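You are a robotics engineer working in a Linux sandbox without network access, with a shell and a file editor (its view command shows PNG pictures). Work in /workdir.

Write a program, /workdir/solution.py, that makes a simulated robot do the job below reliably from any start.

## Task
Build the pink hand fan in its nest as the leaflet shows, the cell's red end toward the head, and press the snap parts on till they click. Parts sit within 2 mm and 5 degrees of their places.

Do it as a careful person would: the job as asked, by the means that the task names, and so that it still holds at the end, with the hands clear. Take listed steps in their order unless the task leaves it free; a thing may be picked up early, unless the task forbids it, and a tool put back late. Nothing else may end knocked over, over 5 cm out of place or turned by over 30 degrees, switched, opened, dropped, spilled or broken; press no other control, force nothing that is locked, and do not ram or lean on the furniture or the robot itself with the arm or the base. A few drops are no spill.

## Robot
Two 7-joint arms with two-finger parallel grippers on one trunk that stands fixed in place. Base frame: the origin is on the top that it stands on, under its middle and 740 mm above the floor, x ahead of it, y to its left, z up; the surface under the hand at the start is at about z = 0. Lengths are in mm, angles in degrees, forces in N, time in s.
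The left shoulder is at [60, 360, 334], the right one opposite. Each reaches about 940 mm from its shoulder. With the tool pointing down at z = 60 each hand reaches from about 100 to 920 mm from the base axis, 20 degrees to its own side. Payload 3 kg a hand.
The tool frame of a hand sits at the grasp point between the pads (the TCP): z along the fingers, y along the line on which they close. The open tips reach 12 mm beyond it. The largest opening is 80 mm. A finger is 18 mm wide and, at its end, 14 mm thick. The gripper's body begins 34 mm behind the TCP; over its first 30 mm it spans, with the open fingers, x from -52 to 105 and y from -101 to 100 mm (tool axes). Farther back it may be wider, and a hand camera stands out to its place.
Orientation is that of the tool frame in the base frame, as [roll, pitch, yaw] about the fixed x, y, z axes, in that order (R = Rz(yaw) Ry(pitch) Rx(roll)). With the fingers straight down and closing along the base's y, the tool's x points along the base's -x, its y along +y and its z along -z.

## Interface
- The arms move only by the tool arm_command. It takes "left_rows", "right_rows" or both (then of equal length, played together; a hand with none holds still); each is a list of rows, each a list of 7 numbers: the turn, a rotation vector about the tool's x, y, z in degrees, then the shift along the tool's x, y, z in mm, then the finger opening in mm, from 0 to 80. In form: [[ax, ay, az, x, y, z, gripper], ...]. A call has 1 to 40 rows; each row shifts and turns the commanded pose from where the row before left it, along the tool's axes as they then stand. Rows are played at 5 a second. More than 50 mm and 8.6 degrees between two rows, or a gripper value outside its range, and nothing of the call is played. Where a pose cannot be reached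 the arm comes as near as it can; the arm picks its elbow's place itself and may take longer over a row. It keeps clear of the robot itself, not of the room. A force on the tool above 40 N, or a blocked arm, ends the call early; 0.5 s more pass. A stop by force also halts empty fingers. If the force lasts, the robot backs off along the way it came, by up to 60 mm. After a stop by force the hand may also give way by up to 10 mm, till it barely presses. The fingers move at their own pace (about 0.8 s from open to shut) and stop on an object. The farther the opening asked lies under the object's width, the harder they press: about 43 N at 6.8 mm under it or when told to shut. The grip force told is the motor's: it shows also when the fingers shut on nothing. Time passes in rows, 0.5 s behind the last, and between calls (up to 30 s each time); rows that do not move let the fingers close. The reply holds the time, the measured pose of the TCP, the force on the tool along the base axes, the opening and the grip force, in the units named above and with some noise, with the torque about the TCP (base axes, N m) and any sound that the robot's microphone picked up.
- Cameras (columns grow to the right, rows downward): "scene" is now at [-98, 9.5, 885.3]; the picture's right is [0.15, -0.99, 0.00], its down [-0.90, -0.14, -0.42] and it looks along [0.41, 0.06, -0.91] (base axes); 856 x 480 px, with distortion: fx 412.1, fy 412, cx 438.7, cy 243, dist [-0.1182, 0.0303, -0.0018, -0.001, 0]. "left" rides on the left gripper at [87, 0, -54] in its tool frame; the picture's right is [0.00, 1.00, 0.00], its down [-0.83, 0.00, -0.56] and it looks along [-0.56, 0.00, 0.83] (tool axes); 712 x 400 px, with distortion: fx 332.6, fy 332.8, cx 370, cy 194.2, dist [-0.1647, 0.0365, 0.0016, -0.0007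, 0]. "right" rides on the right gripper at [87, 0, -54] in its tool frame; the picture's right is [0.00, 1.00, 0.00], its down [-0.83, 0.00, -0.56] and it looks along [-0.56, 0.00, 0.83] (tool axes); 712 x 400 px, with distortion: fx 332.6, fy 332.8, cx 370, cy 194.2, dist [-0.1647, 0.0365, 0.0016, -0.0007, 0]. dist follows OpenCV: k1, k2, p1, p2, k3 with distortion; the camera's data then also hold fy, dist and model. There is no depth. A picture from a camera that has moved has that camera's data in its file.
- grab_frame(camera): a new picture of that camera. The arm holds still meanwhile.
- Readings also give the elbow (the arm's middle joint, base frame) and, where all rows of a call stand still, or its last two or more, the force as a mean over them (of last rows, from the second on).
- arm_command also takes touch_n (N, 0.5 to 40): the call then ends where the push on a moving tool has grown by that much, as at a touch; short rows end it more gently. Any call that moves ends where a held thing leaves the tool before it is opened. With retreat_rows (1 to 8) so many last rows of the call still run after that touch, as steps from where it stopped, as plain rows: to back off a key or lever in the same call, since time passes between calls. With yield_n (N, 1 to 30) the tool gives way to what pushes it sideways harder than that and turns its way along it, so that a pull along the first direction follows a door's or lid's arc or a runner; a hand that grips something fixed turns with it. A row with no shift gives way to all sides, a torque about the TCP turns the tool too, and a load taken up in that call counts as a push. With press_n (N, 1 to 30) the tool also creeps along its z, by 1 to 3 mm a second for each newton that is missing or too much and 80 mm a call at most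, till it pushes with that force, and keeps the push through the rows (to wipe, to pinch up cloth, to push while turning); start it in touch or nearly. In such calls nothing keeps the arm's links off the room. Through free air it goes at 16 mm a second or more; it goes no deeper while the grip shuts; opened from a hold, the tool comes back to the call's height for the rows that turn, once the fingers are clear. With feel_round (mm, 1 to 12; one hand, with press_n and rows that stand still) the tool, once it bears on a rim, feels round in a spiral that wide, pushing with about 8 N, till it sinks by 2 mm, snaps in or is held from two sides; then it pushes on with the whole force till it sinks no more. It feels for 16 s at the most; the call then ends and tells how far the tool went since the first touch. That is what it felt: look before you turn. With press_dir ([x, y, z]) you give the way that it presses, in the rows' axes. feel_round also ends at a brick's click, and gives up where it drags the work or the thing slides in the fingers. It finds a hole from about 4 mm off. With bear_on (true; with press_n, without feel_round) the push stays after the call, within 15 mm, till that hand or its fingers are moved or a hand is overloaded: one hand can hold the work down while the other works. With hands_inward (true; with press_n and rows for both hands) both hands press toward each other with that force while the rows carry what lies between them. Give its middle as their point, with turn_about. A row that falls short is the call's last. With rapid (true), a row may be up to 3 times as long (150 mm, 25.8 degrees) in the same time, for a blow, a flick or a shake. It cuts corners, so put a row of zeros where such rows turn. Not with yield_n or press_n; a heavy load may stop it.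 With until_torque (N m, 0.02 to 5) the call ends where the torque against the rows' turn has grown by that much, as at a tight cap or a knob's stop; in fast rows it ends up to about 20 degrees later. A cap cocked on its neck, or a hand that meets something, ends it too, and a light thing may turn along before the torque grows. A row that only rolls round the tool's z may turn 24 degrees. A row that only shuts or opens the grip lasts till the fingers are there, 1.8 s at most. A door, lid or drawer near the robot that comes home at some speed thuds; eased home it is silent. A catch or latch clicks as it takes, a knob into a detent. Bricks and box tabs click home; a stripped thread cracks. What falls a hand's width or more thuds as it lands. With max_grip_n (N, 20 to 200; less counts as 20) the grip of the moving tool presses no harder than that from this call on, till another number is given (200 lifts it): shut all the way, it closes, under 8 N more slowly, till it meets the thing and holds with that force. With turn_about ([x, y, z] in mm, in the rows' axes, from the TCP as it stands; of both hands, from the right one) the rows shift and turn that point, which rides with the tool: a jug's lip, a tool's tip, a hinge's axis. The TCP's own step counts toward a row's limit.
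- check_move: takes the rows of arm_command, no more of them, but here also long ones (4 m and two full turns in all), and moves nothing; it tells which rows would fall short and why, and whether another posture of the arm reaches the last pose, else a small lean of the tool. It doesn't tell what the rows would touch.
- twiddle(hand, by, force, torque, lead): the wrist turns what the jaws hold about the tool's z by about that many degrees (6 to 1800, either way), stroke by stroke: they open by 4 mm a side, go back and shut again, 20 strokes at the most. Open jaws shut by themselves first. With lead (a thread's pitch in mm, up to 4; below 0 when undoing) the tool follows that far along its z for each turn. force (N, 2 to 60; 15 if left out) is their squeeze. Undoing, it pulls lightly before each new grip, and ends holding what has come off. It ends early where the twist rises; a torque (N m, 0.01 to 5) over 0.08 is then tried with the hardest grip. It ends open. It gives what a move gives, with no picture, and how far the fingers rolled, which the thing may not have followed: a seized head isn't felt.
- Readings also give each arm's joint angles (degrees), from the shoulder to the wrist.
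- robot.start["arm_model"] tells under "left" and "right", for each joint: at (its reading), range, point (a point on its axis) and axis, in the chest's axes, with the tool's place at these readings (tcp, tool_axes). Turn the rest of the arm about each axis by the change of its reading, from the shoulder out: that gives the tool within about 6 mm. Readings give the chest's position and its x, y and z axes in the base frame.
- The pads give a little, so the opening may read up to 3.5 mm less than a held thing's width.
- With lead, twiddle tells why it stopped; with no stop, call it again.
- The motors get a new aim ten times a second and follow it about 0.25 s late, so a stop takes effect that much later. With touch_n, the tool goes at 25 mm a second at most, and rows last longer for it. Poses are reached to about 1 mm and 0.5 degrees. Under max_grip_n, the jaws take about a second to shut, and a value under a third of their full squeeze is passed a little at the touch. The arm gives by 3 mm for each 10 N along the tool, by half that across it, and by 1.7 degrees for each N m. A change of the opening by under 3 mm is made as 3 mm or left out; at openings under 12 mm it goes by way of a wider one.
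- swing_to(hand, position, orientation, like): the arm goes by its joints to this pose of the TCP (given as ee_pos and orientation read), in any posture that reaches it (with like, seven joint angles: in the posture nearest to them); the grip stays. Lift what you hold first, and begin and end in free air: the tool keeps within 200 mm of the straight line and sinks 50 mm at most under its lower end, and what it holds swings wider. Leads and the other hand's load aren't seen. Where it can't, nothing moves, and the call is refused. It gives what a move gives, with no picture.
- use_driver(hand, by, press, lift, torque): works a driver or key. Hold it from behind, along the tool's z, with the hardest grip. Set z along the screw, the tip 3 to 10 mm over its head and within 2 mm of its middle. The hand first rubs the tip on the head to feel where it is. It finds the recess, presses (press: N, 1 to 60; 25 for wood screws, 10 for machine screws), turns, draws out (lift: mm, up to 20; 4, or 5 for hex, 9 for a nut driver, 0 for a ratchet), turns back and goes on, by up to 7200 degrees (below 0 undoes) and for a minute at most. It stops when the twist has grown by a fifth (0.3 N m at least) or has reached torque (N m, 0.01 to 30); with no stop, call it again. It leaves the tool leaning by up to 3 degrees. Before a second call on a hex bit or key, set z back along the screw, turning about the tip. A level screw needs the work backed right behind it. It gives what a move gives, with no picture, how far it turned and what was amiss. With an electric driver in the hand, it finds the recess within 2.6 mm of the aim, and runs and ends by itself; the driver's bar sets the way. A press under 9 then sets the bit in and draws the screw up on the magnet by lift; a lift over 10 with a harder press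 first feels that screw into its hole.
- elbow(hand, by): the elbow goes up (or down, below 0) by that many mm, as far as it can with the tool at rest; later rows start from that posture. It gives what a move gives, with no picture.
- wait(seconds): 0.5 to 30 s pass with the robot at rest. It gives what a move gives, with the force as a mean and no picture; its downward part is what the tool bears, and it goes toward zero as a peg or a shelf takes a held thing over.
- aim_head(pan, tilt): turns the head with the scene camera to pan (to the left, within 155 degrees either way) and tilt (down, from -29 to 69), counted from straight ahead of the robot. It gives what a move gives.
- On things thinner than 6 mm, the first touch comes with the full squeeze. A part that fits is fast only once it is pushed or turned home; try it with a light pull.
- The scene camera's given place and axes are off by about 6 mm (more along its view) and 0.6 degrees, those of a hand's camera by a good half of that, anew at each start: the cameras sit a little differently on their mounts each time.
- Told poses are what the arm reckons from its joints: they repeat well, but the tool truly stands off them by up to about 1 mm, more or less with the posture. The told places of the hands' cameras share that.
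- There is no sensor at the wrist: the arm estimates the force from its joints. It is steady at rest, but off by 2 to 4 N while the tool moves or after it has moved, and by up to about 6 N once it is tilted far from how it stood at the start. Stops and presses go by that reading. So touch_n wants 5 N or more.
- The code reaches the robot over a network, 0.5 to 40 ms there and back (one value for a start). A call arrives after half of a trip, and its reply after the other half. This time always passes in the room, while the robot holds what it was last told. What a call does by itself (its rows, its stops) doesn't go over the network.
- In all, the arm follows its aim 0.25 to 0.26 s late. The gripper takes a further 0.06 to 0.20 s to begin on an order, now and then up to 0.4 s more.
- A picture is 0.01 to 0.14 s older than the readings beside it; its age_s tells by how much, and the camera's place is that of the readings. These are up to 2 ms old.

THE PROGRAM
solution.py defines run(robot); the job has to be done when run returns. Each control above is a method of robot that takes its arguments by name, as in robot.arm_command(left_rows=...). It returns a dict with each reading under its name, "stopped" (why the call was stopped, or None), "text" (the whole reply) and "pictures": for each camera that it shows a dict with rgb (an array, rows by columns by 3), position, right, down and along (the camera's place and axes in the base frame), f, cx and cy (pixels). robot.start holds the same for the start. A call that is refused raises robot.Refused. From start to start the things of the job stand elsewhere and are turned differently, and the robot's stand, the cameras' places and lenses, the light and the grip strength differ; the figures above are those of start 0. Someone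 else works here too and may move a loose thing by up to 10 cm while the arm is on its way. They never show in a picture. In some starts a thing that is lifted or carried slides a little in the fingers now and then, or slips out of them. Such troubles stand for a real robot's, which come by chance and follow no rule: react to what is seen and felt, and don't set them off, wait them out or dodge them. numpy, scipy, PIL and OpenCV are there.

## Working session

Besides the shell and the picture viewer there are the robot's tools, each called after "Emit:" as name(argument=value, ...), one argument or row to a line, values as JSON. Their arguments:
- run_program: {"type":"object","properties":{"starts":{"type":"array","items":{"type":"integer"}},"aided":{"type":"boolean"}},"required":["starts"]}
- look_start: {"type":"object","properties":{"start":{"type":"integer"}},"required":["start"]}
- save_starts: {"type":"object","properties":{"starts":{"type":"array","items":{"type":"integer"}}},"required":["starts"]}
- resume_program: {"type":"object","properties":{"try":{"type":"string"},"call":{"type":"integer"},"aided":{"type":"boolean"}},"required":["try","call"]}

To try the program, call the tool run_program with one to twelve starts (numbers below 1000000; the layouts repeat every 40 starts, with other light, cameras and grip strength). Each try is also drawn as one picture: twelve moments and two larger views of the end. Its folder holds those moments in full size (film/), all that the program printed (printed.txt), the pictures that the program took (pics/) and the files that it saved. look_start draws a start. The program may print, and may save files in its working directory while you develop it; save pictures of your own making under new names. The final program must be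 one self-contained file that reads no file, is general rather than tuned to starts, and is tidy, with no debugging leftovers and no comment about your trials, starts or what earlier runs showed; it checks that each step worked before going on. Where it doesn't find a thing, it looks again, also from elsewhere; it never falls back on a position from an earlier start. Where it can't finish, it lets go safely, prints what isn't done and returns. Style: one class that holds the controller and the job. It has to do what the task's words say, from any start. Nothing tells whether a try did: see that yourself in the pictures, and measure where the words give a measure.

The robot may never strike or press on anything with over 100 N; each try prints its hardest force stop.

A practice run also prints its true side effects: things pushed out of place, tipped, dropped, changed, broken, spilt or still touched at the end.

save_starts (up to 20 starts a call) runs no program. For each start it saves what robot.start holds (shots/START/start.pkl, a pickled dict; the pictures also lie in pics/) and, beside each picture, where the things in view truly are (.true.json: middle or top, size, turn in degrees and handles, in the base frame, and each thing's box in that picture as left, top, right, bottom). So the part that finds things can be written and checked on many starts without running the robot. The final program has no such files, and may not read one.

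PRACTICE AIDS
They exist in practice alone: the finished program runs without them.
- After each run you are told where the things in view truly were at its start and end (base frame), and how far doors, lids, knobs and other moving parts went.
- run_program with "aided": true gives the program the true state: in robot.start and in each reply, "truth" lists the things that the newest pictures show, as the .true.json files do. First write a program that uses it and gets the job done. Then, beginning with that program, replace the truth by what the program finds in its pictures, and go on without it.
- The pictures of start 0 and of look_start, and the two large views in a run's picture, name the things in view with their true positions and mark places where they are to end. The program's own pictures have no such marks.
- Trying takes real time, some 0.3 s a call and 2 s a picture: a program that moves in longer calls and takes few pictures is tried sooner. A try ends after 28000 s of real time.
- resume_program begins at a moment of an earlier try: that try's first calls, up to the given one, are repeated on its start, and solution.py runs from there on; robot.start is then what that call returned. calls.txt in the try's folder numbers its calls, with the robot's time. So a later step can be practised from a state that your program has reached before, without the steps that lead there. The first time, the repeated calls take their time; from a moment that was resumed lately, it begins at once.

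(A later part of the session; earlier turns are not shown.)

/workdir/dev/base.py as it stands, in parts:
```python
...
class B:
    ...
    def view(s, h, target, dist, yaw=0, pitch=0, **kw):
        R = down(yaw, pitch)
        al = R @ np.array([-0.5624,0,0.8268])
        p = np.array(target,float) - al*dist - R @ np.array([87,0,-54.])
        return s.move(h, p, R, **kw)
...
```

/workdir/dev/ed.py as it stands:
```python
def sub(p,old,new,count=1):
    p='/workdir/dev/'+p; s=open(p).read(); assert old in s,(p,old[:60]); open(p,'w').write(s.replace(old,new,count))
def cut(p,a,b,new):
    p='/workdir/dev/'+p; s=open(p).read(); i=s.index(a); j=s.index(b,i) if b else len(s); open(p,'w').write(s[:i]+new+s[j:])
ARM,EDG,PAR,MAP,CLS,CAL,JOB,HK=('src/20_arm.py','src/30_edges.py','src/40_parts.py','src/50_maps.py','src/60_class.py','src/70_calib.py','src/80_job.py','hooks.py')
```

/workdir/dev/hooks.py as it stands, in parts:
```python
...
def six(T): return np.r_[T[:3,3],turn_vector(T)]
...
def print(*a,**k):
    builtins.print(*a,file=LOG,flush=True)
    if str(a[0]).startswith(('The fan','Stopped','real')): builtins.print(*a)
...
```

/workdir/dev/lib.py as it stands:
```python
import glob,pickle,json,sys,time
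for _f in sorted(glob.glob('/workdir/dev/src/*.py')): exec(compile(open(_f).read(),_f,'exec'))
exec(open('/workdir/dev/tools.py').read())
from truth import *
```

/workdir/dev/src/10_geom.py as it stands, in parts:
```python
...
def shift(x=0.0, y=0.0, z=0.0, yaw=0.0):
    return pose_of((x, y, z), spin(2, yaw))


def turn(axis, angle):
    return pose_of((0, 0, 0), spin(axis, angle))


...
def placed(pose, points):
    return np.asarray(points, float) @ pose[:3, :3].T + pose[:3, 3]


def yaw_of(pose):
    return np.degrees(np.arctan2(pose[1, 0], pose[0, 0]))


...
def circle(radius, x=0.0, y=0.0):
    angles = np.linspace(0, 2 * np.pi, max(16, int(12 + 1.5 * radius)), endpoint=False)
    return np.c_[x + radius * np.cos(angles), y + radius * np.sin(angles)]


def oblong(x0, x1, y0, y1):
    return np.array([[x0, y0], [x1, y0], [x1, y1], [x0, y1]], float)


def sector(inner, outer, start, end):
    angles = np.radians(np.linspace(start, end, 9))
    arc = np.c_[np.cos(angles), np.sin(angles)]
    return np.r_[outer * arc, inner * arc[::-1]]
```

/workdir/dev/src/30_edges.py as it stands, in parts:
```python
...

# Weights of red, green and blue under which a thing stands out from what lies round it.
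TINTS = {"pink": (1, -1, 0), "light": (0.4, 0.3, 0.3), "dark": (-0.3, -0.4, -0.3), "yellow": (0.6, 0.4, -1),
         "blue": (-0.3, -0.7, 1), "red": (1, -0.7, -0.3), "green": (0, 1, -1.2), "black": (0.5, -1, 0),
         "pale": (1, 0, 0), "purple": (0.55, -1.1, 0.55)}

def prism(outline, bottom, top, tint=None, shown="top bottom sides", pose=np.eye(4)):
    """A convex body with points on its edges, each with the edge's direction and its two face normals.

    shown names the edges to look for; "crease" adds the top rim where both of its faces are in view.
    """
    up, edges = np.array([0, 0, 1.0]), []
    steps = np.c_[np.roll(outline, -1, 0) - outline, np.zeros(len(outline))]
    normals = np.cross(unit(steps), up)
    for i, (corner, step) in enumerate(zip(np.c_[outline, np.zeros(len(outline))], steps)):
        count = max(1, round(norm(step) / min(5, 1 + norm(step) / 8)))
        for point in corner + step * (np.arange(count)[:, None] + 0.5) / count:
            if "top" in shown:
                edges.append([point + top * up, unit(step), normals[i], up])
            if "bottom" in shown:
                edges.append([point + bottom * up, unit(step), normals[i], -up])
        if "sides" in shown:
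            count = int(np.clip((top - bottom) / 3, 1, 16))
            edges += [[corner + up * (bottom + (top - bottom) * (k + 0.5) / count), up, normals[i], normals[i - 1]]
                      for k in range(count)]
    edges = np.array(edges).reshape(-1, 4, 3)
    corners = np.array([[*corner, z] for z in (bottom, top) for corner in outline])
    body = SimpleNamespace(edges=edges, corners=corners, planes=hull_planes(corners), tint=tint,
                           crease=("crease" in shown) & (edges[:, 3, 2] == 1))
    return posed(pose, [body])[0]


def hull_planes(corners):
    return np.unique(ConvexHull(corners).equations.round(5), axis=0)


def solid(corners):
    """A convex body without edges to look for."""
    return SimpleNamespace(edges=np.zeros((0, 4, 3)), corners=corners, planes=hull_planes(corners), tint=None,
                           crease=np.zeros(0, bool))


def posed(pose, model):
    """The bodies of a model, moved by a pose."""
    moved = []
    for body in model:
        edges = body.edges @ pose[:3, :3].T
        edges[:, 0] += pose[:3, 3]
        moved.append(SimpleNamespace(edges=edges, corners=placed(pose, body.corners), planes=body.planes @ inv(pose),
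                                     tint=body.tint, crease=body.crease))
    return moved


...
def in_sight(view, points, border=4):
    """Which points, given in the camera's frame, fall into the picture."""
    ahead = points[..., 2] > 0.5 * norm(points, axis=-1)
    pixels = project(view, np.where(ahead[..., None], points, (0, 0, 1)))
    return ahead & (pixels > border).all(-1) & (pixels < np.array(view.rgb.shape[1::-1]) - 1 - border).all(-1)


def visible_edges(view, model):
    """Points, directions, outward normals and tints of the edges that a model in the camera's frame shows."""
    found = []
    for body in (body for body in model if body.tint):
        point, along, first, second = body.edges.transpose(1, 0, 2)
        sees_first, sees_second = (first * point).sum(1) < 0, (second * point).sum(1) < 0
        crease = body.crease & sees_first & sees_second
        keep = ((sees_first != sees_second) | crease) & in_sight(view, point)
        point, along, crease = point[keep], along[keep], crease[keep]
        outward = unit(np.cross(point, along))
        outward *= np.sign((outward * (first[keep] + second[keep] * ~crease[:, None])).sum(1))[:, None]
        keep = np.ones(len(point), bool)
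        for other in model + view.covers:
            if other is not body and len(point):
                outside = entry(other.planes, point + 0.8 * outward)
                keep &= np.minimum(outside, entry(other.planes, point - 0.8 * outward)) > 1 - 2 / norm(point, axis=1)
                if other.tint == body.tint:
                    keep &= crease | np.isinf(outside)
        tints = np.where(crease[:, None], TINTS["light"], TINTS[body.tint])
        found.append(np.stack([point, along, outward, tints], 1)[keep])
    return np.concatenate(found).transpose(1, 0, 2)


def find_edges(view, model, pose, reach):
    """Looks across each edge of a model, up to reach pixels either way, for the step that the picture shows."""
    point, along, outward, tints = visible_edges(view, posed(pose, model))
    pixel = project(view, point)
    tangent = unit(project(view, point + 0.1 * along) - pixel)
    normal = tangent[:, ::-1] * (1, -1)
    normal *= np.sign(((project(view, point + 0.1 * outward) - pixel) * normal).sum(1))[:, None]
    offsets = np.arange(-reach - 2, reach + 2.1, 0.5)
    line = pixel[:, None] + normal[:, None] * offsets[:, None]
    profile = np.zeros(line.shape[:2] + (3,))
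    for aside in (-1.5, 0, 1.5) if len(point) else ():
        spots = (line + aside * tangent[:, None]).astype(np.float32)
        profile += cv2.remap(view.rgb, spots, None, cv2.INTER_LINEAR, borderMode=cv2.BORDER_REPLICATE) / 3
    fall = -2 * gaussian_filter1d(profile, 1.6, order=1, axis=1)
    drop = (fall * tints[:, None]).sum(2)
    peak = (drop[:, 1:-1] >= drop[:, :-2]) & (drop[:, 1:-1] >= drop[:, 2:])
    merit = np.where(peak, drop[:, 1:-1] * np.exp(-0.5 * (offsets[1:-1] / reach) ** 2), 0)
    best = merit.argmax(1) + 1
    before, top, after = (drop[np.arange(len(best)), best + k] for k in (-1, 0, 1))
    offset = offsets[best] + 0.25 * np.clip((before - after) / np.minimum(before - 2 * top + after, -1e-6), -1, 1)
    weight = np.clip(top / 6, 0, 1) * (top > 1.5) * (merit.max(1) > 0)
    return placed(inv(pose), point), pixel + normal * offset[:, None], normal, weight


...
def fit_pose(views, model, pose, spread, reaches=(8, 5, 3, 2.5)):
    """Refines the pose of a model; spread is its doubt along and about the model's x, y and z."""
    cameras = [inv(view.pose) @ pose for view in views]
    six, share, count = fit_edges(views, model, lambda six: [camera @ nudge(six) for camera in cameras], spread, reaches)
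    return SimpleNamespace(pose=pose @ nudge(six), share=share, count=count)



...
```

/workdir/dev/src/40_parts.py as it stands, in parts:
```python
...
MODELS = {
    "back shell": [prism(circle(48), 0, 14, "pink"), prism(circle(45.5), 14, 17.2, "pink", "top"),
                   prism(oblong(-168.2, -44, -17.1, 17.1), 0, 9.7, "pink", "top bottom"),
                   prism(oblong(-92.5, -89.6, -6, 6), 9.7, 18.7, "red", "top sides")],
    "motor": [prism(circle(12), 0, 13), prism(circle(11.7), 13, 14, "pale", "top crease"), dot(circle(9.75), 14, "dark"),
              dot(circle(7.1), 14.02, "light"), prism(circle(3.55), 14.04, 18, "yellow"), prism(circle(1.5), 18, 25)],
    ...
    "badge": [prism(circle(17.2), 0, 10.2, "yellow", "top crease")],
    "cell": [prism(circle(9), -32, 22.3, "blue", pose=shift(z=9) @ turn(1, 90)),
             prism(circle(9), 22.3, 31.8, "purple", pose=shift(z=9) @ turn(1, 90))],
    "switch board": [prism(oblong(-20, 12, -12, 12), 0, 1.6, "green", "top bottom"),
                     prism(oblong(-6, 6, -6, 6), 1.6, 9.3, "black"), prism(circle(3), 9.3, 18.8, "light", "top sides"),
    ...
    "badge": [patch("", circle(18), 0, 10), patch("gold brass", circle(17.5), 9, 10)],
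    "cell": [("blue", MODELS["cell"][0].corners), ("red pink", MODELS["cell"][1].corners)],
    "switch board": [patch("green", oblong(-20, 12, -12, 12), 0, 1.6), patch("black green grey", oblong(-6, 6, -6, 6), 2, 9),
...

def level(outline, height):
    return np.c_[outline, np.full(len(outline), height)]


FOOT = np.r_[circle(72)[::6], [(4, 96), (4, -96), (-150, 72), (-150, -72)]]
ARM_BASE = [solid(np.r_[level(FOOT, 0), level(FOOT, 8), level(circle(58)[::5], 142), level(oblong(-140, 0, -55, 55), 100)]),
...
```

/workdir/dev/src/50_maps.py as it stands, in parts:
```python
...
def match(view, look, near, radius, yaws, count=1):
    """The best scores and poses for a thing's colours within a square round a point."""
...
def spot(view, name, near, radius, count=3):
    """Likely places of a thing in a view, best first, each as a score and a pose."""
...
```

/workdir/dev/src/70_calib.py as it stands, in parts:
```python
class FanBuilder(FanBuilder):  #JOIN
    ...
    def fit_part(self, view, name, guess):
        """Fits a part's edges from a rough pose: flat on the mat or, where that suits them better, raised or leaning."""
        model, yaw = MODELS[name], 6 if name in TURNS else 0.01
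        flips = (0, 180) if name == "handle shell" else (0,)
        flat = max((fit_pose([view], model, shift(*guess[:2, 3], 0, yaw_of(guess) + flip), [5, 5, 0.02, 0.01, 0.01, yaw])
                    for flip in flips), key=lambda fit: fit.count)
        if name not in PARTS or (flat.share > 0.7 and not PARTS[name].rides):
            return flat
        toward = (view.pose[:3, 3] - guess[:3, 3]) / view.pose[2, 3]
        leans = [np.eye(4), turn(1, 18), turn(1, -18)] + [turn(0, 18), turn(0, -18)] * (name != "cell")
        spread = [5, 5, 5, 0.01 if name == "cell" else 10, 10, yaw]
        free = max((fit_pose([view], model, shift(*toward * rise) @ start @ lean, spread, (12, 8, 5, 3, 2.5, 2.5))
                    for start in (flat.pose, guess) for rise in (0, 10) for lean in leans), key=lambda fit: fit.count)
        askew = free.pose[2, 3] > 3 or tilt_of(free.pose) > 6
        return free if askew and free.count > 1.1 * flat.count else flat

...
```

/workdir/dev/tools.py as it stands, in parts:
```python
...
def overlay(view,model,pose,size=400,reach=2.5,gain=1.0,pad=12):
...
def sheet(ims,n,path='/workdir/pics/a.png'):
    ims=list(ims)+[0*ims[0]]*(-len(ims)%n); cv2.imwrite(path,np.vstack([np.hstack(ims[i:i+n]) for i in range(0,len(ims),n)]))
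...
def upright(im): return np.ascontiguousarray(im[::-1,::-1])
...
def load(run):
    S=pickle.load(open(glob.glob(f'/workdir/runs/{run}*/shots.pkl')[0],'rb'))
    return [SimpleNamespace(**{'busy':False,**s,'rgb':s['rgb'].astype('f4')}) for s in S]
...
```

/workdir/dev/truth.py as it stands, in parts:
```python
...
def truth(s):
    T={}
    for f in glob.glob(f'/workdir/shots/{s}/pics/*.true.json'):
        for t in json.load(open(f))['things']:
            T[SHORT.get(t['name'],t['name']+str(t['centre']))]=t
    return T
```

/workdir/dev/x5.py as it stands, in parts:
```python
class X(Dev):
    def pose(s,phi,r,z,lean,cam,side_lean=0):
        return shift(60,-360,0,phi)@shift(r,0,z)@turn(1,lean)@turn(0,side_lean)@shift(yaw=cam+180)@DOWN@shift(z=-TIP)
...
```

```bash
cd /workdir/dev; python - <<'E'
from ed import *
sub(PAR,'22.3, 31.8, "purple"','22.3, 31.8, "any"')
sub(EDG,'''"purple": (0.55, -1.1, 0.55)}''','''"any": (0, 0, 0)}''')
sub(EDG,"drop = (fall * tints[:, None]).sum(2)","drop = np.where(tints.any(1)[:, None], (fall * tints[:, None]).sum(2), norm(fall, axis=2))")
sub(EDG,"stands out from what lies round it.","stands out from what lies round it; without them any step counts.")
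E
python t_fit.py cell 018 | cut -c1-130
```

```text
018_start14 13 cell z 12.0 tilt 13 4 err [0.3 1.3 2.1] 2 0.99 109 0.4s <<<<
018_start14 35 cell z 9.0 tilt 11 0 err [-0.8 -0.1 -0. ] 0 0.97 105 0.4s 
018_start17 13 cell z 19.0 tilt 0 0 err [-0.5  0.1 -0.2] 0 0.77 88 0.3s 
018_start17 14 cell z 19.0 tilt 0 1 err [-0.7  0.2 -0.6] 0 0.88 95 0.3s 
018_start17 36 cell z 9.0 tilt 34 0 err [ 0.1  0.5 -0. ] 0 0.83 91 0.3s 
018_start20 13 cell z 9.0 tilt 0 0 err [-0.2 -0.5 -0. ] 0 0.83 91 0.4s 
018_start20 35 cell z 9.0 tilt 0 0 err [-0.2 -0.2 -0. ] 0 0.83 91 0.3s 
018_start21 37 cell z 9.0 tilt 34 0 err [-0.3 -0.4 -0. ] 1 0.76 84 0.3s 
018_start21 38 cell z 9.0 tilt 34 0 err [-0.3 -0.2 -0. ] 0 0.76 84 0.3s 
018_start21 39 cell z 9.0 tilt 34 0 err [-0.2 -0.2 -0. ] 0 0.65 72 0.3s 
018_start21 40 cell z 9.0 tilt 34 0 err [-0.6 -0.6 -0. ] 0 0.65 72 0.3s 
018_start21 41 cell z 9.0 tilt 34 0 err [-0.9 -0.6 -0. ] 0 0.65 71 0.3s 
018_start21 42 cell z 9.0 tilt 34 0 err [-0.5  0.3 -0. ] 1 0.65 72 0.3s 
018_start21 43 cell z 9.0 tilt 34 0 err [-1.  0. -0.] 0 0.65 72 0.3s 
018_start21 44 cell z 9.0 tilt 34 0 err [-0.2 -0.6 -0. ] 0 0.69 76 0.3s 
018_start25 13 cell z 9.0 tilt 0 0 err [ 0.1 -0.4 -0. ] 0 0.83 91 0.3s 
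018_start25 38 cell z 9.0 tilt 34 6 err [-4.6 -4.4 -2.5] 0 0.59 64 0.3s <<<<
018_start28 13 cell z 9.0 tilt 0 0 err [-0.7 -0.3 -0. ] 0 0.74 83 0.3s 
018_start32 15 cell z 9.0 tilt 0 0 err [-0.2  0.3 -0. ] 0 0.95 105 0.3s 
018_start32 16 cell z 9.0 tilt 0 0 err [ 0.5  0.7 -0. ] 0 0.71 78 0.3s 
018_start33 13 cell z 14.0 tilt 79 1 err [ 0.  -0.9 -1. ] 1 0.82 91 0.4s 
018_start33 14 cell z 14.0 tilt 79 0 err [ 0.1 -1.6 -1.4] 1 0.82 91 0.4s 
018_start33 15 cell z 14.0 tilt 79 0 err [-0.  -1.8 -1.7] 1 0.81 90 0.4s 
018_start33 36 cell z 14.0 tilt 79 0 err [ 0.1 -3.7 -5. ] 1 0.69 77 0.4s <<<<
018_start33 37 cell z 14.0 tilt 79 0 err [ 0.  -1.4 -1.6] 1 0.82 91 0.4s 
018_start33 38 cell z 14.0 tilt 79 0 err [-0.1 -3.7 -5. ] 1 0.69 77 0.4s <<<<
018_start35 13 cell z 9.0 tilt 9 0 err [-0.4 -1.2 -0. ] 0 0.65 72 0.4s 
018_start35 34 cell z 9.0 tilt 56 0 err [-0.  -0.2 -0. ] 0 0.9 98 0.3s 
018_start37 13 cell z 9.0 tilt 0 0 err [ 0.4 -0.  -0. ] 0 0.77 85 0.3s 
018_start37 43 cell z 9.0 tilt 0 0 err [ 0.4 -0.  -0. ] 0 0.72 79 0.3s 
018_start37 46 cell z 29.0 tilt 17 13 err [2.2 0.1 2.4] -2 0.95 104 0.4s <<<<
018_start6 46 cell z 9.0 tilt 35 0 err [ 0.4  0.8 -0. ] 0 0.95 105 0.3s 
018_start6 48 cell z 9.0 tilt 34 0 err [ 0.7  1.  -0. ] 0 0.89 98 0.4s 
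018_start6 50 cell z 9.0 tilt 34 0 err [ 0.6 -0.3 -0. ] 0 0.92 99 0.3s 
018_start7 13 cell z 19.0 tilt 0 1 err [ 1.2 -2.   0.1] 1 0.86 95 0.3s 
018_start7 14 cell z 19.0 tilt 0 1 err [ 1.  -1.7 -0.7] 0 0.89 98 0.3s 
018_start7 36 cell z 9.0 tilt 34 0 err [-0.3 -1.6 -0. ] 0 0.92 99 0.3s 
```

```bash
cd /workdir/dev; python - <<'E'
from ed import *
sub(PAR,'22.3, 31.8, "any", pose=','22.3, 31.5, "red blue", "top bottom sides crease", ')
sub(EDG,''', "any": (0, 0, 0)}''','''}''')
sub(EDG,"drop = np.where(tints.any(1)[:, None], (fall * tints[:, None]).sum(2), norm(fall, axis=2))","drop = (fall * tints[:, None]).sum(2)")
sub(EDG,"stands out from what lies round it; without them any step counts.","stands out from what lies round it.")
sub(EDG,'''        point, along, crease = point[keep], along[keep], crease[keep]
''','''        tint, *face = body.tint.split()
        of_face = body.crease & sees_second if face else crease
        tints = np.where(of_face[keep, None], TINTS[face[0] if face else "light"], TINTS[tint])
        point, along, crease = point[keep], along[keep], crease[keep]
''')
sub(EDG,'''        tints = np.where(crease[:, None], TINTS["light"], TINTS[body.tint])
''','')
sub(EDG,'''where both of its faces are in view.
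''','''where both of its faces are in view.
    A second word in tint is the top face's own.
''')
E
python t_fit.py cell 018 | cut -c1-130; python - <<'E'
from lib import *
ims=[]
for run,i in (('018_start25',38),('018_start21',41),('018_start35',13)):
    v=load(run)[i]; t=v.truth['cell']; f=fit_pose([v],MODELS['cell'],shift(*t['centre'][:2],0,t['yaw']+90),[2,2,.02,.01,.01,3]); print(six(f.pose),f.share,[(round(s,2),six(p)) for s,p in spot(v,'cell',v.places['cell'][:3,3],130,2)])
    ims.append(upright(overlay(v,MODELS['cell'],f.pose,400,gain=1.2)))
sheet(ims,3)
E
```

```text
018_start14 13 cell z 12.0 tilt 13 5 err [0.3 1.2 2.1] 2 0.98 130 0.4s <<<<
018_start14 35 cell z 9.0 tilt 11 0 err [-0.9 -0.3 -0. ] 0 0.9 97 0.3s 
018_start17 13 cell z 19.0 tilt 0 1 err [-0.7  0.4  0.2] 1 0.85 96 0.4s 
018_start17 14 cell z 19.0 tilt 0 2 err [-0.8  0.2 -0.8] 0 0.94 101 0.4s 
018_start17 36 cell z 9.0 tilt 34 0 err [-0.1  0.5 -0. ] 0 0.76 83 0.3s 
018_start20 13 cell z 9.0 tilt 0 0 err [-0.3 -0.7 -0. ] 0 0.76 84 0.4s 
018_start20 35 cell z 9.0 tilt 0 0 err [-0.3 -0.4 -0. ] 0 0.76 83 0.3s 
018_start21 37 cell z 9.0 tilt 34 0 err [-0.3 -0.4 -0. ] 1 0.72 96 0.4s 
018_start21 38 cell z 9.0 tilt 34 0 err [-0.3 -0.1 -0. ] 0 0.7 93 0.3s 
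018_start21 39 cell z 9.0 tilt 34 0 err [-0.  -0.1 -0. ] 0 0.7 92 0.3s 
018_start21 40 cell z 9.0 tilt 34 0 err [-0.4 -0.4 -0. ] 0 0.7 92 0.3s 
018_start21 41 cell z 9.0 tilt 34 0 err [-0.8 -0.5 -0. ] 0 0.72 95 0.3s 
018_start21 42 cell z 9.0 tilt 34 0 err [-0.4  0.4 -0. ] 0 0.7 92 0.3s 
018_start21 43 cell z 9.0 tilt 34 0 err [-0.9  0.2 -0. ] 0 0.72 95 0.3s 
018_start21 44 cell z 9.0 tilt 34 0 err [-0.1 -0.5 -0. ] 0 0.71 94 0.3s 
018_start25 13 cell z 9.0 tilt 0 0 err [ 0.4 -0.3 -0. ] 0 0.79 106 0.3s 
018_start25 38 cell z 9.0 tilt 34 0 err [ 0.1  0.4 -0. ] 0 0.97 106 0.3s 
018_start28 13 cell z 9.0 tilt 0 3 err [ 0.8 -0.2  3. ] 0 0.92 125 0.3s <<<<
018_start32 15 cell z 9.0 tilt 0 0 err [-0.3  0.3 -0. ] 0 0.82 90 0.3s 
018_start32 16 cell z 9.0 tilt 0 0 err [ 0.4  0.8 -0. ] 0 0.73 96 0.3s 
018_start33 13 cell z 14.0 tilt 79 2 err [0.2 1.2 1.7] 1 0.9 121 0.3s 
018_start33 14 cell z 14.0 tilt 79 1 err [0.2 0.7 1.5] 1 0.94 127 0.3s 
018_start33 15 cell z 14.0 tilt 79 1 err [0.1 0.3 1. ] 1 0.92 124 0.4s 
018_start33 36 cell z 14.0 tilt 79 1 err [0.3 0.4 0.8] 1 0.93 125 0.3s 
018_start33 37 cell z 14.0 tilt 79 1 err [ 0.1 -0.1  0.1] 1 0.88 119 0.4s 
018_start33 38 cell z 14.0 tilt 79 1 err [0.1 0.5 0.9] 1 0.92 124 0.4s 
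018_start35 13 cell z 9.0 tilt 9 0 err [-0.4 -0.9 -0. ] 0 0.7 94 0.4s 
018_start35 34 cell z 9.0 tilt 56 0 err [-0. -0. -0.] 0 0.9 98 0.3s 
018_start37 13 cell z 9.0 tilt 0 0 err [ 0.3 -0.1 -0. ] 0 0.73 99 0.3s 
018_start37 43 cell z 9.0 tilt 0 0 err [ 0.3 -0.1 -0. ] 0 0.74 99 0.3s 
018_start37 46 cell z 29.0 tilt 17 13 err [1.6 0.1 1.6] -2 0.89 119 0.3s 
018_start6 46 cell z 9.0 tilt 35 0 err [ 0.4  0.9 -0. ] 0 0.95 105 0.3s 
018_start6 48 cell z 9.0 tilt 34 0 err [ 0.7  1.2 -0. ] 0 0.88 97 0.3s 
018_start6 50 cell z 9.0 tilt 34 0 err [ 0.5 -0.3 -0. ] 0 0.94 101 0.3s 
018_start7 13 cell z 19.0 tilt 0 1 err [ 1.  -2.2  0.2] 1 0.83 91 0.3s 
018_start7 14 cell z 19.0 tilt 0 2 err [ 1.  -1.8 -0.8] 0 0.92 101 0.3s 
018_start7 36 cell z 9.0 tilt 34 0 err [-0.3 -1.8 -0. ] 0 0.81 88 0.4s 
[ 383.96  -91.77    0.     -0.     -0.   -135.13] 1.0 [(np.float32(0.59), array([ 377.71,  -98.38,   -0.02,   -0.  ,   -0.  , -135.  ])), (np.float32(0.21), array([ 373.71, -124.38,   -0.02,   -0.  ,   -0.  ,  -90.  ]))]
[ 362.02  580.33    0.     -0.     -0.   -134.78] 0.7196969696969697 [(np.float32(0.78), array([ 362.65,  580.85,    0.  ,   -0.  ,   -0.  , -135.  ])), (np.float32(0.22), array([378.65, 616.85,   0.  ,   0.  ,   0.  ,  90.  ]))]
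[ 403.55 -210.18   -0.     -0.     -0.   -100.75] 0.7037037037037037 [(np.float32(0.77), array([ 403.07, -208.99,    0.09,   -0.  ,   -0.  , -100.  ])), (np.float32(0.24), array([ 399.07, -172.99,    0.09,    0.  ,    0.  ,  115.  ]))]
```

View /workdir/pics/a.png

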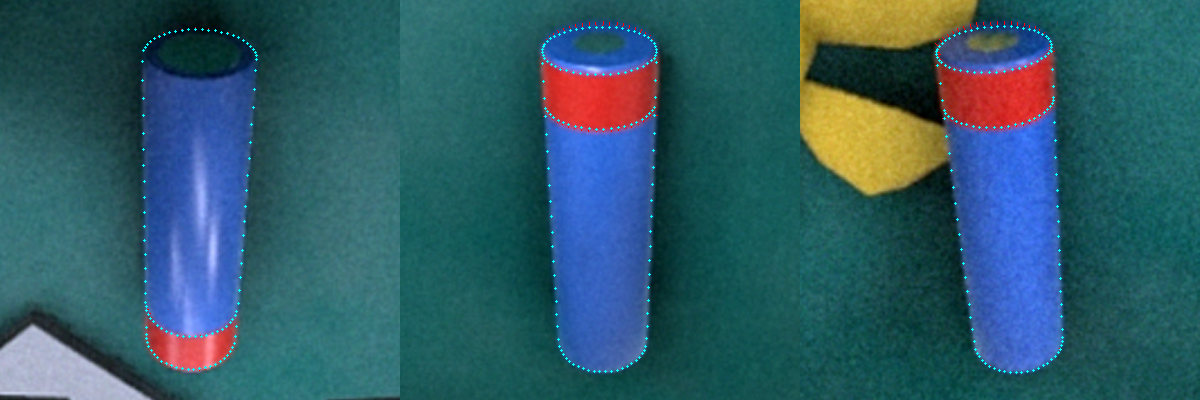

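```bash
cd /workdir/dev; python - <<'E'
from ed import *
cut(PAR,'    "cell": [prism(circle(9), -32','    "switch board": [prism(oblong(-20','''    "cell": posed(shift(z=9) @ turn(1, 90), [prism(circle(9), -32.3, 22.3, "blue"), prism(circle(9), 22.3, 31.4, "red"),
                                             prism(circle(9), 31.4, 32.5, "blue", "face")]),
''')
sub(EDG,'''        tint, *face = body.tint.split()
        of_face = body.crease & sees_second if face else crease
        tints = np.where(of_face[keep, None], TINTS[face[0] if face else "light"], TINTS[tint])
''','')
sub(EDG,'''        found.append(np.stack([point, along, outward, tints], 1)[keep])''','''        tints = np.where(crease[:, None], TINTS["light"], TINTS[body.tint])
        found.append(np.stack([point, along, outward, tints], 1)[keep])''')
sub(EDG,'''    shown names the edges to look for; "crease" adds the top rim where both of its faces are in view.
    A second word in tint is the top face's own.
''','''    shown names the edges to look for. "crease" adds the top rim where both of its faces are in view;
    "face" is the top rim where only the top face is.
''')
sub(EDG,'''            if "top" in shown:''','''            if "top" in shown or "face" in shown:''')
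sub(EDG,'''                           crease=("crease" in shown) & (edges[:, 3, 2] == 1))''','''                           crease=("crease" in shown) & (edges[:, 3, 2] == 1), face="face" in shown)''')
sub(EDG,'''planes=hull_planes(corners), tint=None,
                           crease=np.zeros(0, bool))''','''planes=hull_planes(corners), tint=None)''')
sub(EDG,'''        edges = body.edges @ pose[:3, :3].T
        edges[:, 0] += pose[:3, 3]
        moved.append(SimpleNamespace(edges=edges, corners=placed(pose, body.corners), planes=body.planes @ inv(pose),
                                     tint=body.tint, crease=body.crease))
''','''        body = SimpleNamespace(**vars(body))
        body.corners, body.planes, body.edges = placed(pose, body.corners), body.planes @ inv(pose), body.edges @ pose[:3, :3].T
        body.edges[:, 0] += pose[:3, 3]
        moved.append(body)
''')
sub(EDG,"keep = ((sees_first != sees_second) | crease) & in_sight(view, point)","keep = ((sees_first != sees_second) | crease) & (sees_second | (not body.face)) & in_sight(view, point)")
sub(PAR,'''("red pink", MODELS["cell"][1].corners)]''','''("red pink", MODELS["cell"][1].corners),
             ("", MODELS["cell"][2].corners)]''')
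E
python t_fit.py cell 018 | cut -c1-130
```

```text
018_start14 13 cell z 12.0 tilt 13 5 err [-0.1 -0.3  0. ] 2 0.99 109 0.4s 
018_start14 35 cell NOT FOUND [189.0, -145.0, 9.0] [(np.float64(0.43), np.int64(40))]
018_start17 13 cell z 19.0 tilt 0 2 err [-0.1  0.4  0.1] 1 0.86 97 0.4s 
018_start17 14 cell z 19.0 tilt 0 6 err [ 5.7  2.  -2.7] 0 0.73 67 0.4s <<<<
018_start17 36 cell NOT FOUND [388.0, 210.0, 9.0] [(np.float64(0.47), np.int64(44))]
018_start20 13 cell NOT FOUND [385.0, -249.0, 9.0] [(np.float64(0.48), np.int64(45))]
018_start20 35 cell NOT FOUND [385.0, -249.0, 9.0] [(np.float64(0.47), np.int64(44))]
018_start21 37 cell z 9.0 tilt 34 0 err [-0.4 -0.4 -0. ] 1 0.98 108 0.4s 
018_start21 38 cell z 9.0 tilt 34 0 err [-0.4 -0.2 -0. ] 0 0.96 106 0.4s 
018_start21 39 cell z 9.0 tilt 34 0 err [-0.1 -0.1 -0. ] 0 0.95 104 0.4s 
018_start21 40 cell z 9.0 tilt 34 0 err [-0.5 -0.5 -0. ] 0 0.92 101 0.4s 
018_start21 41 cell z 9.0 tilt 34 0 err [-0.9 -0.5 -0. ] 0 0.95 105 0.4s 
018_start21 42 cell z 9.0 tilt 34 0 err [-0.5  0.4 -0. ] 0 0.96 106 0.4s 
018_start21 43 cell z 9.0 tilt 34 0 err [-0.9  0.2 -0. ] 0 0.84 92 0.4s 
018_start21 44 cell z 9.0 tilt 34 0 err [-0.1 -0.5 -0. ] 0 0.92 101 0.4s 
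018_start25 13 cell z 9.0 tilt 0 0 err [ 0.5 -0.3 -0. ] 0 0.88 95 0.4s 
018_start25 38 cell z 9.0 tilt 34 8 err [-5.7 -5.5 -2.4] 0 0.68 63 0.3s <<<<
018_start28 13 cell z 9.0 tilt 0 0 err [-0.4 -0.3 -0. ] 0 0.85 95 0.4s 
018_start32 15 cell z 9.0 tilt 0 0 err [ 0.2  0.2 -0. ] 0 0.81 89 0.3s 
018_start32 16 cell z 9.0 tilt 0 0 err [ 0.3  0.8 -0. ] 0 0.89 98 0.4s 
018_start33 13 cell z 14.0 tilt 79 1 err [ 0.1 -0.7 -1.1] 1 0.94 103 0.4s 
018_start33 14 cell z 14.0 tilt 79 1 err [ 0.1 -1.1 -1.1] 1 0.98 108 0.4s 
018_start33 15 cell z 14.0 tilt 79 1 err [ 0.  -1.4 -1.6] 1 0.97 107 0.4s 
018_start33 36 cell z 14.0 tilt 79 1 err [ 0.2 -1.1 -1.6] 1 0.99 109 0.3s 
018_start33 37 cell z 14.0 tilt 79 1 err [ 0.1 -1.2 -1.6] 1 0.95 104 0.4s 
018_start33 38 cell z 14.0 tilt 79 1 err [ 0.1 -1.1 -1.6] 1 0.95 105 0.4s 
018_start35 13 cell z 9.0 tilt 9 0 err [-0.4 -1.1 -0. ] 0 0.9 99 0.4s 
018_start35 34 cell z 9.0 tilt 56 8 err [-1.5 -7.1 -1.7] 0 0.68 63 0.3s <<<<
018_start37 13 cell z 9.0 tilt 0 0 err [ 0.3 -0.2 -0. ] 0 0.82 90 0.4s 
018_start37 43 cell z 9.0 tilt 0 0 err [ 0.4 -0.1 -0. ] 0 0.83 91 0.4s 
018_start37 46 cell z 29.0 tilt 17 13 err [0.5 0.  0.2] -2 0.97 107 0.4s 
018_start6 46 cell z 9.0 tilt 35 9 err [ 0.4 -7.1 -2.2] 0 0.75 69 0.4s <<<<
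018_start6 48 cell z 9.0 tilt 34 6 err [ 0.7 -4.9 -1.8] 0 0.71 66 0.4s <<<<
018_start6 50 cell z 9.0 tilt 34 0 err [ 9.  -0.3 -0. ] 0 0.52 48 0.4s <<<<
018_start7 13 cell z 19.0 tilt 0 2 err [ 1.1 -1.6 -0.2] 2 0.84 92 0.4s 
018_start7 14 cell z 19.0 tilt 0 5 err [-1.1  3.7 -2.5] 0 0.74 68 0.4s <<<<
018_start7 36 cell NOT FOUND [483.0, -320.0, 9.0] [(np.float64(0.48), np.int64(44))]
```

```bash
cd /workdir/dev; python - <<'E'
from ed import *
sub(EDG,"if other.tint == body.tint:","if other.tint == body.tint and not other.face:")
sub(PAR,'''             ("", MODELS["cell"][2].corners)]''','''             *(("", placed(shift(x, 0, 9) @ turn(1, 90), level(circle(9), 0))) for x in (-32.3, 32.5))]''')
sub(PAR,'''def level(outline, height):
    return np.c_[outline, np.full(len(outline), height)]


''','')
sub('src/10_geom.py','''def sector(''','''def level(outline, height):
    return np.c_[outline, np.full(len(outline), height)]


def sector(''')
sub(CAL,'''        flat = max((fit_pose([view], model, shift(*guess[:2, 3], 0, yaw_of(guess) + flip), [5, 5, 0.02, 0.01, 0.01, yaw])
                    for flip in flips), key=lambda fit: fit.count)''','''        flat = max((fit_pose([view], model, shift(*guess[:2, 3], 0, yaw_of(guess) + flip), [5, 5, 0.02, 0.01, 0.01, yaw],
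                             (*first, 5, 3, 2.5)) for flip in flips for first in ((8,), (20, 12, 8))), key=lambda fit: fit.count)''')
E
python t_fit.py . 018 015 013 > /tmp/fit.txt; wc -l /tmp/fit.txt; grep -E "<<<<|NOT" /tmp/fit.txt | sed 's/np.float64//g;s/np.int64//g' | cut -c1-150; python - <<'E'
import re,collections,numpy as np
D=collections.defaultdict(list)
for l in open('/tmp/fit.txt'):
    m=re.match(r'\S+ \d+ (.*?) z .* (\d\.\d+) (\d+) \S+s',l)
    if m: D[m[1]].append((float(m[2]),int(m[3])))
for k,v in D.items(): v=np.array(v); print(k,len(v),np.percentile(v[:,0],[0,5,25,50]).round(2),np.percentile(v[:,1],[0,5,50]))
E
```

```text
350 /tmp/fit.txt
015_start20 65 push button z 5.0 tilt 0 0 err [-4.  -3.6 -0.3]  0.52 25 0.3s <<<<
015_start28 16 switch board z 20.0 tilt 0 1 err [ 3.2  6.4 -1.3] 180 0.67 45 0.6s <<<<
018_start20 47 push button NOT FOUND [152.0, -297.0, 5.0] [((0.5), (25))]
018_start21 20 clamp ring z 5.0 tilt 0 2 err [-0.8 -0.   3.3]  0.81 97 0.4s <<<<
018_start25 14 switch board NOT FOUND [130.0, 128.0, 10.0] []
018_start28 14 switch board z 20.0 tilt 0 0 err [-0.1 -0.2 -2.1] 0 0.9 66 0.4s <<<<
018_start28 15 switch board z 20.0 tilt 0 1 err [ 3.1  6.6 -1.7] 180 0.64 43 0.4s <<<<
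018_start28 16 switch board z 20.0 tilt 0 1 err [ 0.4 -0.5 -2.4] 0 0.92 67 0.4s <<<<
018_start28 17 switch board z 20.0 tilt 0 0 err [ 0.7 -0.8 -2.3] -1 0.91 64 0.4s <<<<
018_start28 18 switch board z 20.0 tilt 0 1 err [ 3.3  6.6 -1.2] 180 0.64 43 0.5s <<<<
018_start32 25 back shell NOT FOUND [314.0, 193.0, 24.0] [((0.21), (45)), ((0.24), (43))]
018_start35 42 handle shell z 14.0 tilt 5 18 err [ 3.4 -4.8  1.6] -180 0.76 62 0.4s <<<<
018_start6 13 switch board z 10.0 tilt 0 0 err [-6.3 -4.3 -0.6] 179 0.59 40 0.5s <<<<
018_start7 42 handle shell z 9.0 tilt 0 0 err [23.9  2.8 -0.3] 180 0.56 44 0.4s <<<<
cell 61 [0.71 0.8  0.84 0.89] [80. 89. 98.]
switch board 57 [0.59 0.66 0.84 0.9 ] [40.  44.6 61. ]
back shell 36 [0.54 0.62 0.7  0.78] [ 79.    89.75 110.  ]
motor 46 [0.68 0.78 0.92 0.96] [102.   121.75 149.  ]
clamp ring 30 [0.6  0.65 0.75 0.81] [72.   78.15 97.  ]
rotor 19 [0.7  0.71 0.76 0.78] [141. 141. 157.]
front guard 19 [0.77 0.77 0.86 0.88] [228.  232.5 265. ]
badge 23 [0.61 0.78 0.82 0.89] [45.  58.2 66. ]
handle shell 28 [0.56 0.59 0.74 0.84] [37.  45.4 72.5]
push button 28 [0.52 0.85 0.96 1.  ] [25. 41. 47.]
```

```bash
cd /workdir; for f in runs/01[3-8]*/log.txt; do grep -n -B3 -A4 "left the tool" $f | cut -c1-150 | sed "s#^#$(echo $f | cut -d/ -f2) #" | head -14; done | head -120
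```

```text
013_start20 119- fit motor [ 112.5  -219.38   -0.  ] 0 tilt 0 0.93 144
013_start20 120- grip motor ('left', 440, 'aside', 40, -90, 12, [83, 28, 2, 128, 1, 11, -7]) 0.8
013_start20 121- take True 194 22.2 29.1
013_start20 122:  STOP 198 arm_command stopped in row 3 (left hand): the held thing left the tool; the commanded pose is now the measured one
013_start20 123- lower 12.1 [[-0.2, -0.1, 0.0], [0.2, -0.6, -0.6], [0.2, 0.3, 0.1]] [0.3 0.  2.5] 198
013_start20 124- aside motor None
013_start20 125- search motor
013_start20 126-survey 201 guard(381,350) rotor(333,-388) badge(517,-298) shell(191,290) rest(237,-184) ring(381,-180) button(153,-296) cell(383,-250) board(343,-
013_start24 92- grip cell ('right', 545, 'aside', 34, 91, 10, [74, 17, -3, 144, -30, 17, 9]) 0.5
013_start24 93- take False 285 11.2 0.0
013_start24 94- search cell
013_start24 95:  swing right [417.  18. 380.] [ 36.  -7.  10. 119.   1.  68.   0.] [ 38.  24. -12.  25. -31. -50.   8.] stopped (right hand): the held thing left 
013_start24 96:  STOP 286 swing_to stopped (right hand): the held thing left the tool; the commanded pose is now the measured one
013_start24 97-survey 287 shell(301,494) board(307,-252)
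013_start24 98- search -> True
013_start24 99- grip cell None 0.3
013_start24 100- fit cell [201.31  80.09   0.  ] -88 tilt 0 0.98 108
015_start20 73- grip motor ('left', 191, 'direct', 39, 40, 0, 'off', 12, [109, 26, -24, 131, 23, 27, 107]) 0.6
015_start20 74- gripped [ 0.3  -0.08 -0.42 -0.  ] ('TRUE', [0.7, -0.2, 5.5], 1, -62)
015_start20 75- take True 177 22.5 29.1
015_start20 76:  swing left [364. -20.  81.] [ 52.  18.  -1. 140.   1.  23.  51.] [ 55.   8. -24.  -8.  24.   4.  49.] stopped (left hand): the held thing left th
015_start20 77:  STOP 178 swing_to stopped (left hand): the held thing left the tool; the commanded pose is now the measured one
015_start20 78- insert False ([132.0, -159.0, 13.0], [0.0, 25.0], -110.0, 0)
015_start20 79- grip motor ('left', 40, 'direct', 39, 17, 0, 'off', 0, [81, 23, 0, 133, 0, 24, 97]) 1.1
015_start20 80- fit motor [ 131.65 -158.25   -0.  ] 0 tilt 0 0.77 124
015_start20 81- grip motor ('left', 18, 'direct', 39, 20, 0, 'off', 0, [81, 23, 1, 132, -1, 24, 103]) 0.8
015_start7 10- fit cell [422.63 -71.39   9.53] 112 tilt 1 0.93 102
015_start7 11- grip cell ('right', 25, 'aside', 33, 112, 1, 'off', 0, [37, 16, 1, 144, 1, 20, -75]) 0.1
015_start7 12- take True 56 16.7 39.1
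015_start7 13:  swing right [ 434. -240.   71.] [ 16.  10.   2. 157.   1.  13. -45.] [ 11.   3.  -0.  -6.   1.   3. -16.] stopped (right hand): the held thing le
015_start7 14:  STOP 57 swing_to stopped (right hand): the held thing left the tool; the commanded pose is now the measured one
015_start7 15- aside cell False [ 437.32 -158.96   85.89]
015_start7 16- grip cell ('right', 202, 'aside', 80, -4, 0, 'off', 0, [26, 13, 2, 151, -1, 17, 33]) 0.8
015_start7 17- fit cell [ 426.21 -114.73    9.63] 94 tilt 1 0.91 100
015_start7 18- grip cell ('right', 128, 'aside', 80, 4, 0, 'off', 0, [31, 12, 2, 148, -2, 19, 31]) 0.8
018_start25 42- fit motor [ 262.83 -220.33   -0.  ] 0 tilt 0 0.97 153
018_start25 43- grip motor ('left', 28, 'direct', 39, -120, 0, '', [70, 34, 0, 112, 0, 34, -49]) 0.7
018_start25 44- gripped [ 0.02  0.07 -0.13  0.  ] ('TRUE', [0.1, 0.3, 5.5], 0, -75)
018_start25 45:  STOP 141 arm_command stopped in row 4 (left hand): the held thing left the tool; the commanded pose is now the measured one
018_start25 46- take False 143 0.0 26.9
018_start25 47- grip motor ('left', 29, 'direct', 39, -120, 0, '', [71, 34, 0, 112, 0, 34, -49]) 0.7
018_start25 48- fit motor [ 262.37 -220.64   -0.  ] 0 tilt 0 0.96 152
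018_start25 49- grip motor ('left', 29, 'direct', 39, -120, 0, '', [70, 34, 0, 112, 0, 34, -49]) 0.7
018_start32 36- grip back shell ('right', 446, 'aside', 49.3, -134, 23, '', [55, 34, 4, 111, 35, 39, -195]) 0.1
018_start32 37- fit back shell [270.61 154.19  19.73] -134 tilt 24 0.91 138
018_start32 38- grip back shell ('right', 437, 'aside', 49.3, -134, 24, '', [54, 34, 6, 112, 35, 38, -195]) 0.1
018_start32 39:  STOP 129 arm_command stopped in row 2 (right hand): the held thing left the tool; the commanded pose is now the measured one
018_start32 40- take False 130 0.0 25.3
018_start32 41- grip back shell ('right', 73, 'direct', 49.3, -134, 0, '', [65, 35, -1, 112, 1, 33, -163]) 0.2
018_start32 42- fit back shell [283.33 156.53  17.34] -133 tilt 21 0.88 101
018_start32 43- grip back shell ('right', 442, 'aside', 49.3, -133, 21, '', [58, 35, 2, 109, 32, 39, -193]) 0.1
018_start35 115- grip handle shell ('right', 77, 'direct', 49, 126, 0, '', [80, 24, 0, 133, 0, 24, -45]) 0.2
018_start35 116- gripped [ 0.27  0.25 -0.32  0.07] ('TRUE', [-1.3, 0.8, 7.0], 0, 0)
018_start35 117- take True 340 33.4 35.8
018_start35 118:  swing right [305.  29.  86.] [  60.   14.   -2.  145.    1.   22. -123.] [10.  6.  4. -8. -4.  2. 52.] stopped (right hand): the held thing left
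018_start35 119:  STOP 341 swing_to stopped (right hand): the held thing left the tool; the commanded pose is now the measured one
018_start35 120- insert False ([187.0, 115.0, 14.0], [0.0, 28.0], -127.0, 5)
018_start35 121- grip handle shell ('right', 54, 'direct', 49, -34, 0, '', [72, 21, 0, 137, 0, 22, 107]) 0.2
018_start35 122- fit handle shell [189.32 107.74   7.37] 143 tilt 18 0.77 63
018_start35 123- grip handle shell ('right', 420, 'aside', 49, -37, 18, '', [79, 27, -6, 122, 6, 50, 107]) 0.1
018_start37 26- grip back shell ('right', 15, 'direct', 49.3, 45, 0, '', [69, 27, 0, 126, 0, 27, 23]) 0.1
018_start37 27- fit back shell [308.79 201.71   3.69] 45 tilt 3 0.96 142
018_start37 28- grip back shell ('right', 402, 'aside', 49.3, 45, 3, '', [68, 28, 0, 123, 0, 32, 23]) 0.1
018_start37 29:  STOP 97 arm_command stopped in row 4 (right hand): the held thing left the tool; the commanded pose is now the measured one
018_start37 30- take False 99 0.0 25.2
018_start37 31- grip back shell ('right', 16, 'direct', 49.3, 45, 0, '', [69, 28, 0, 125, 0, 27, 23]) 0.1
018_start37 32- fit back shell [306.78 198.67   3.77] 45 tilt 3 0.97 143
018_start37 33- grip back shell ('right', 402, 'aside', 49.3, 45, 3, '', [69, 27, 0, 124, 1, 32, 23]) 0.1
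```

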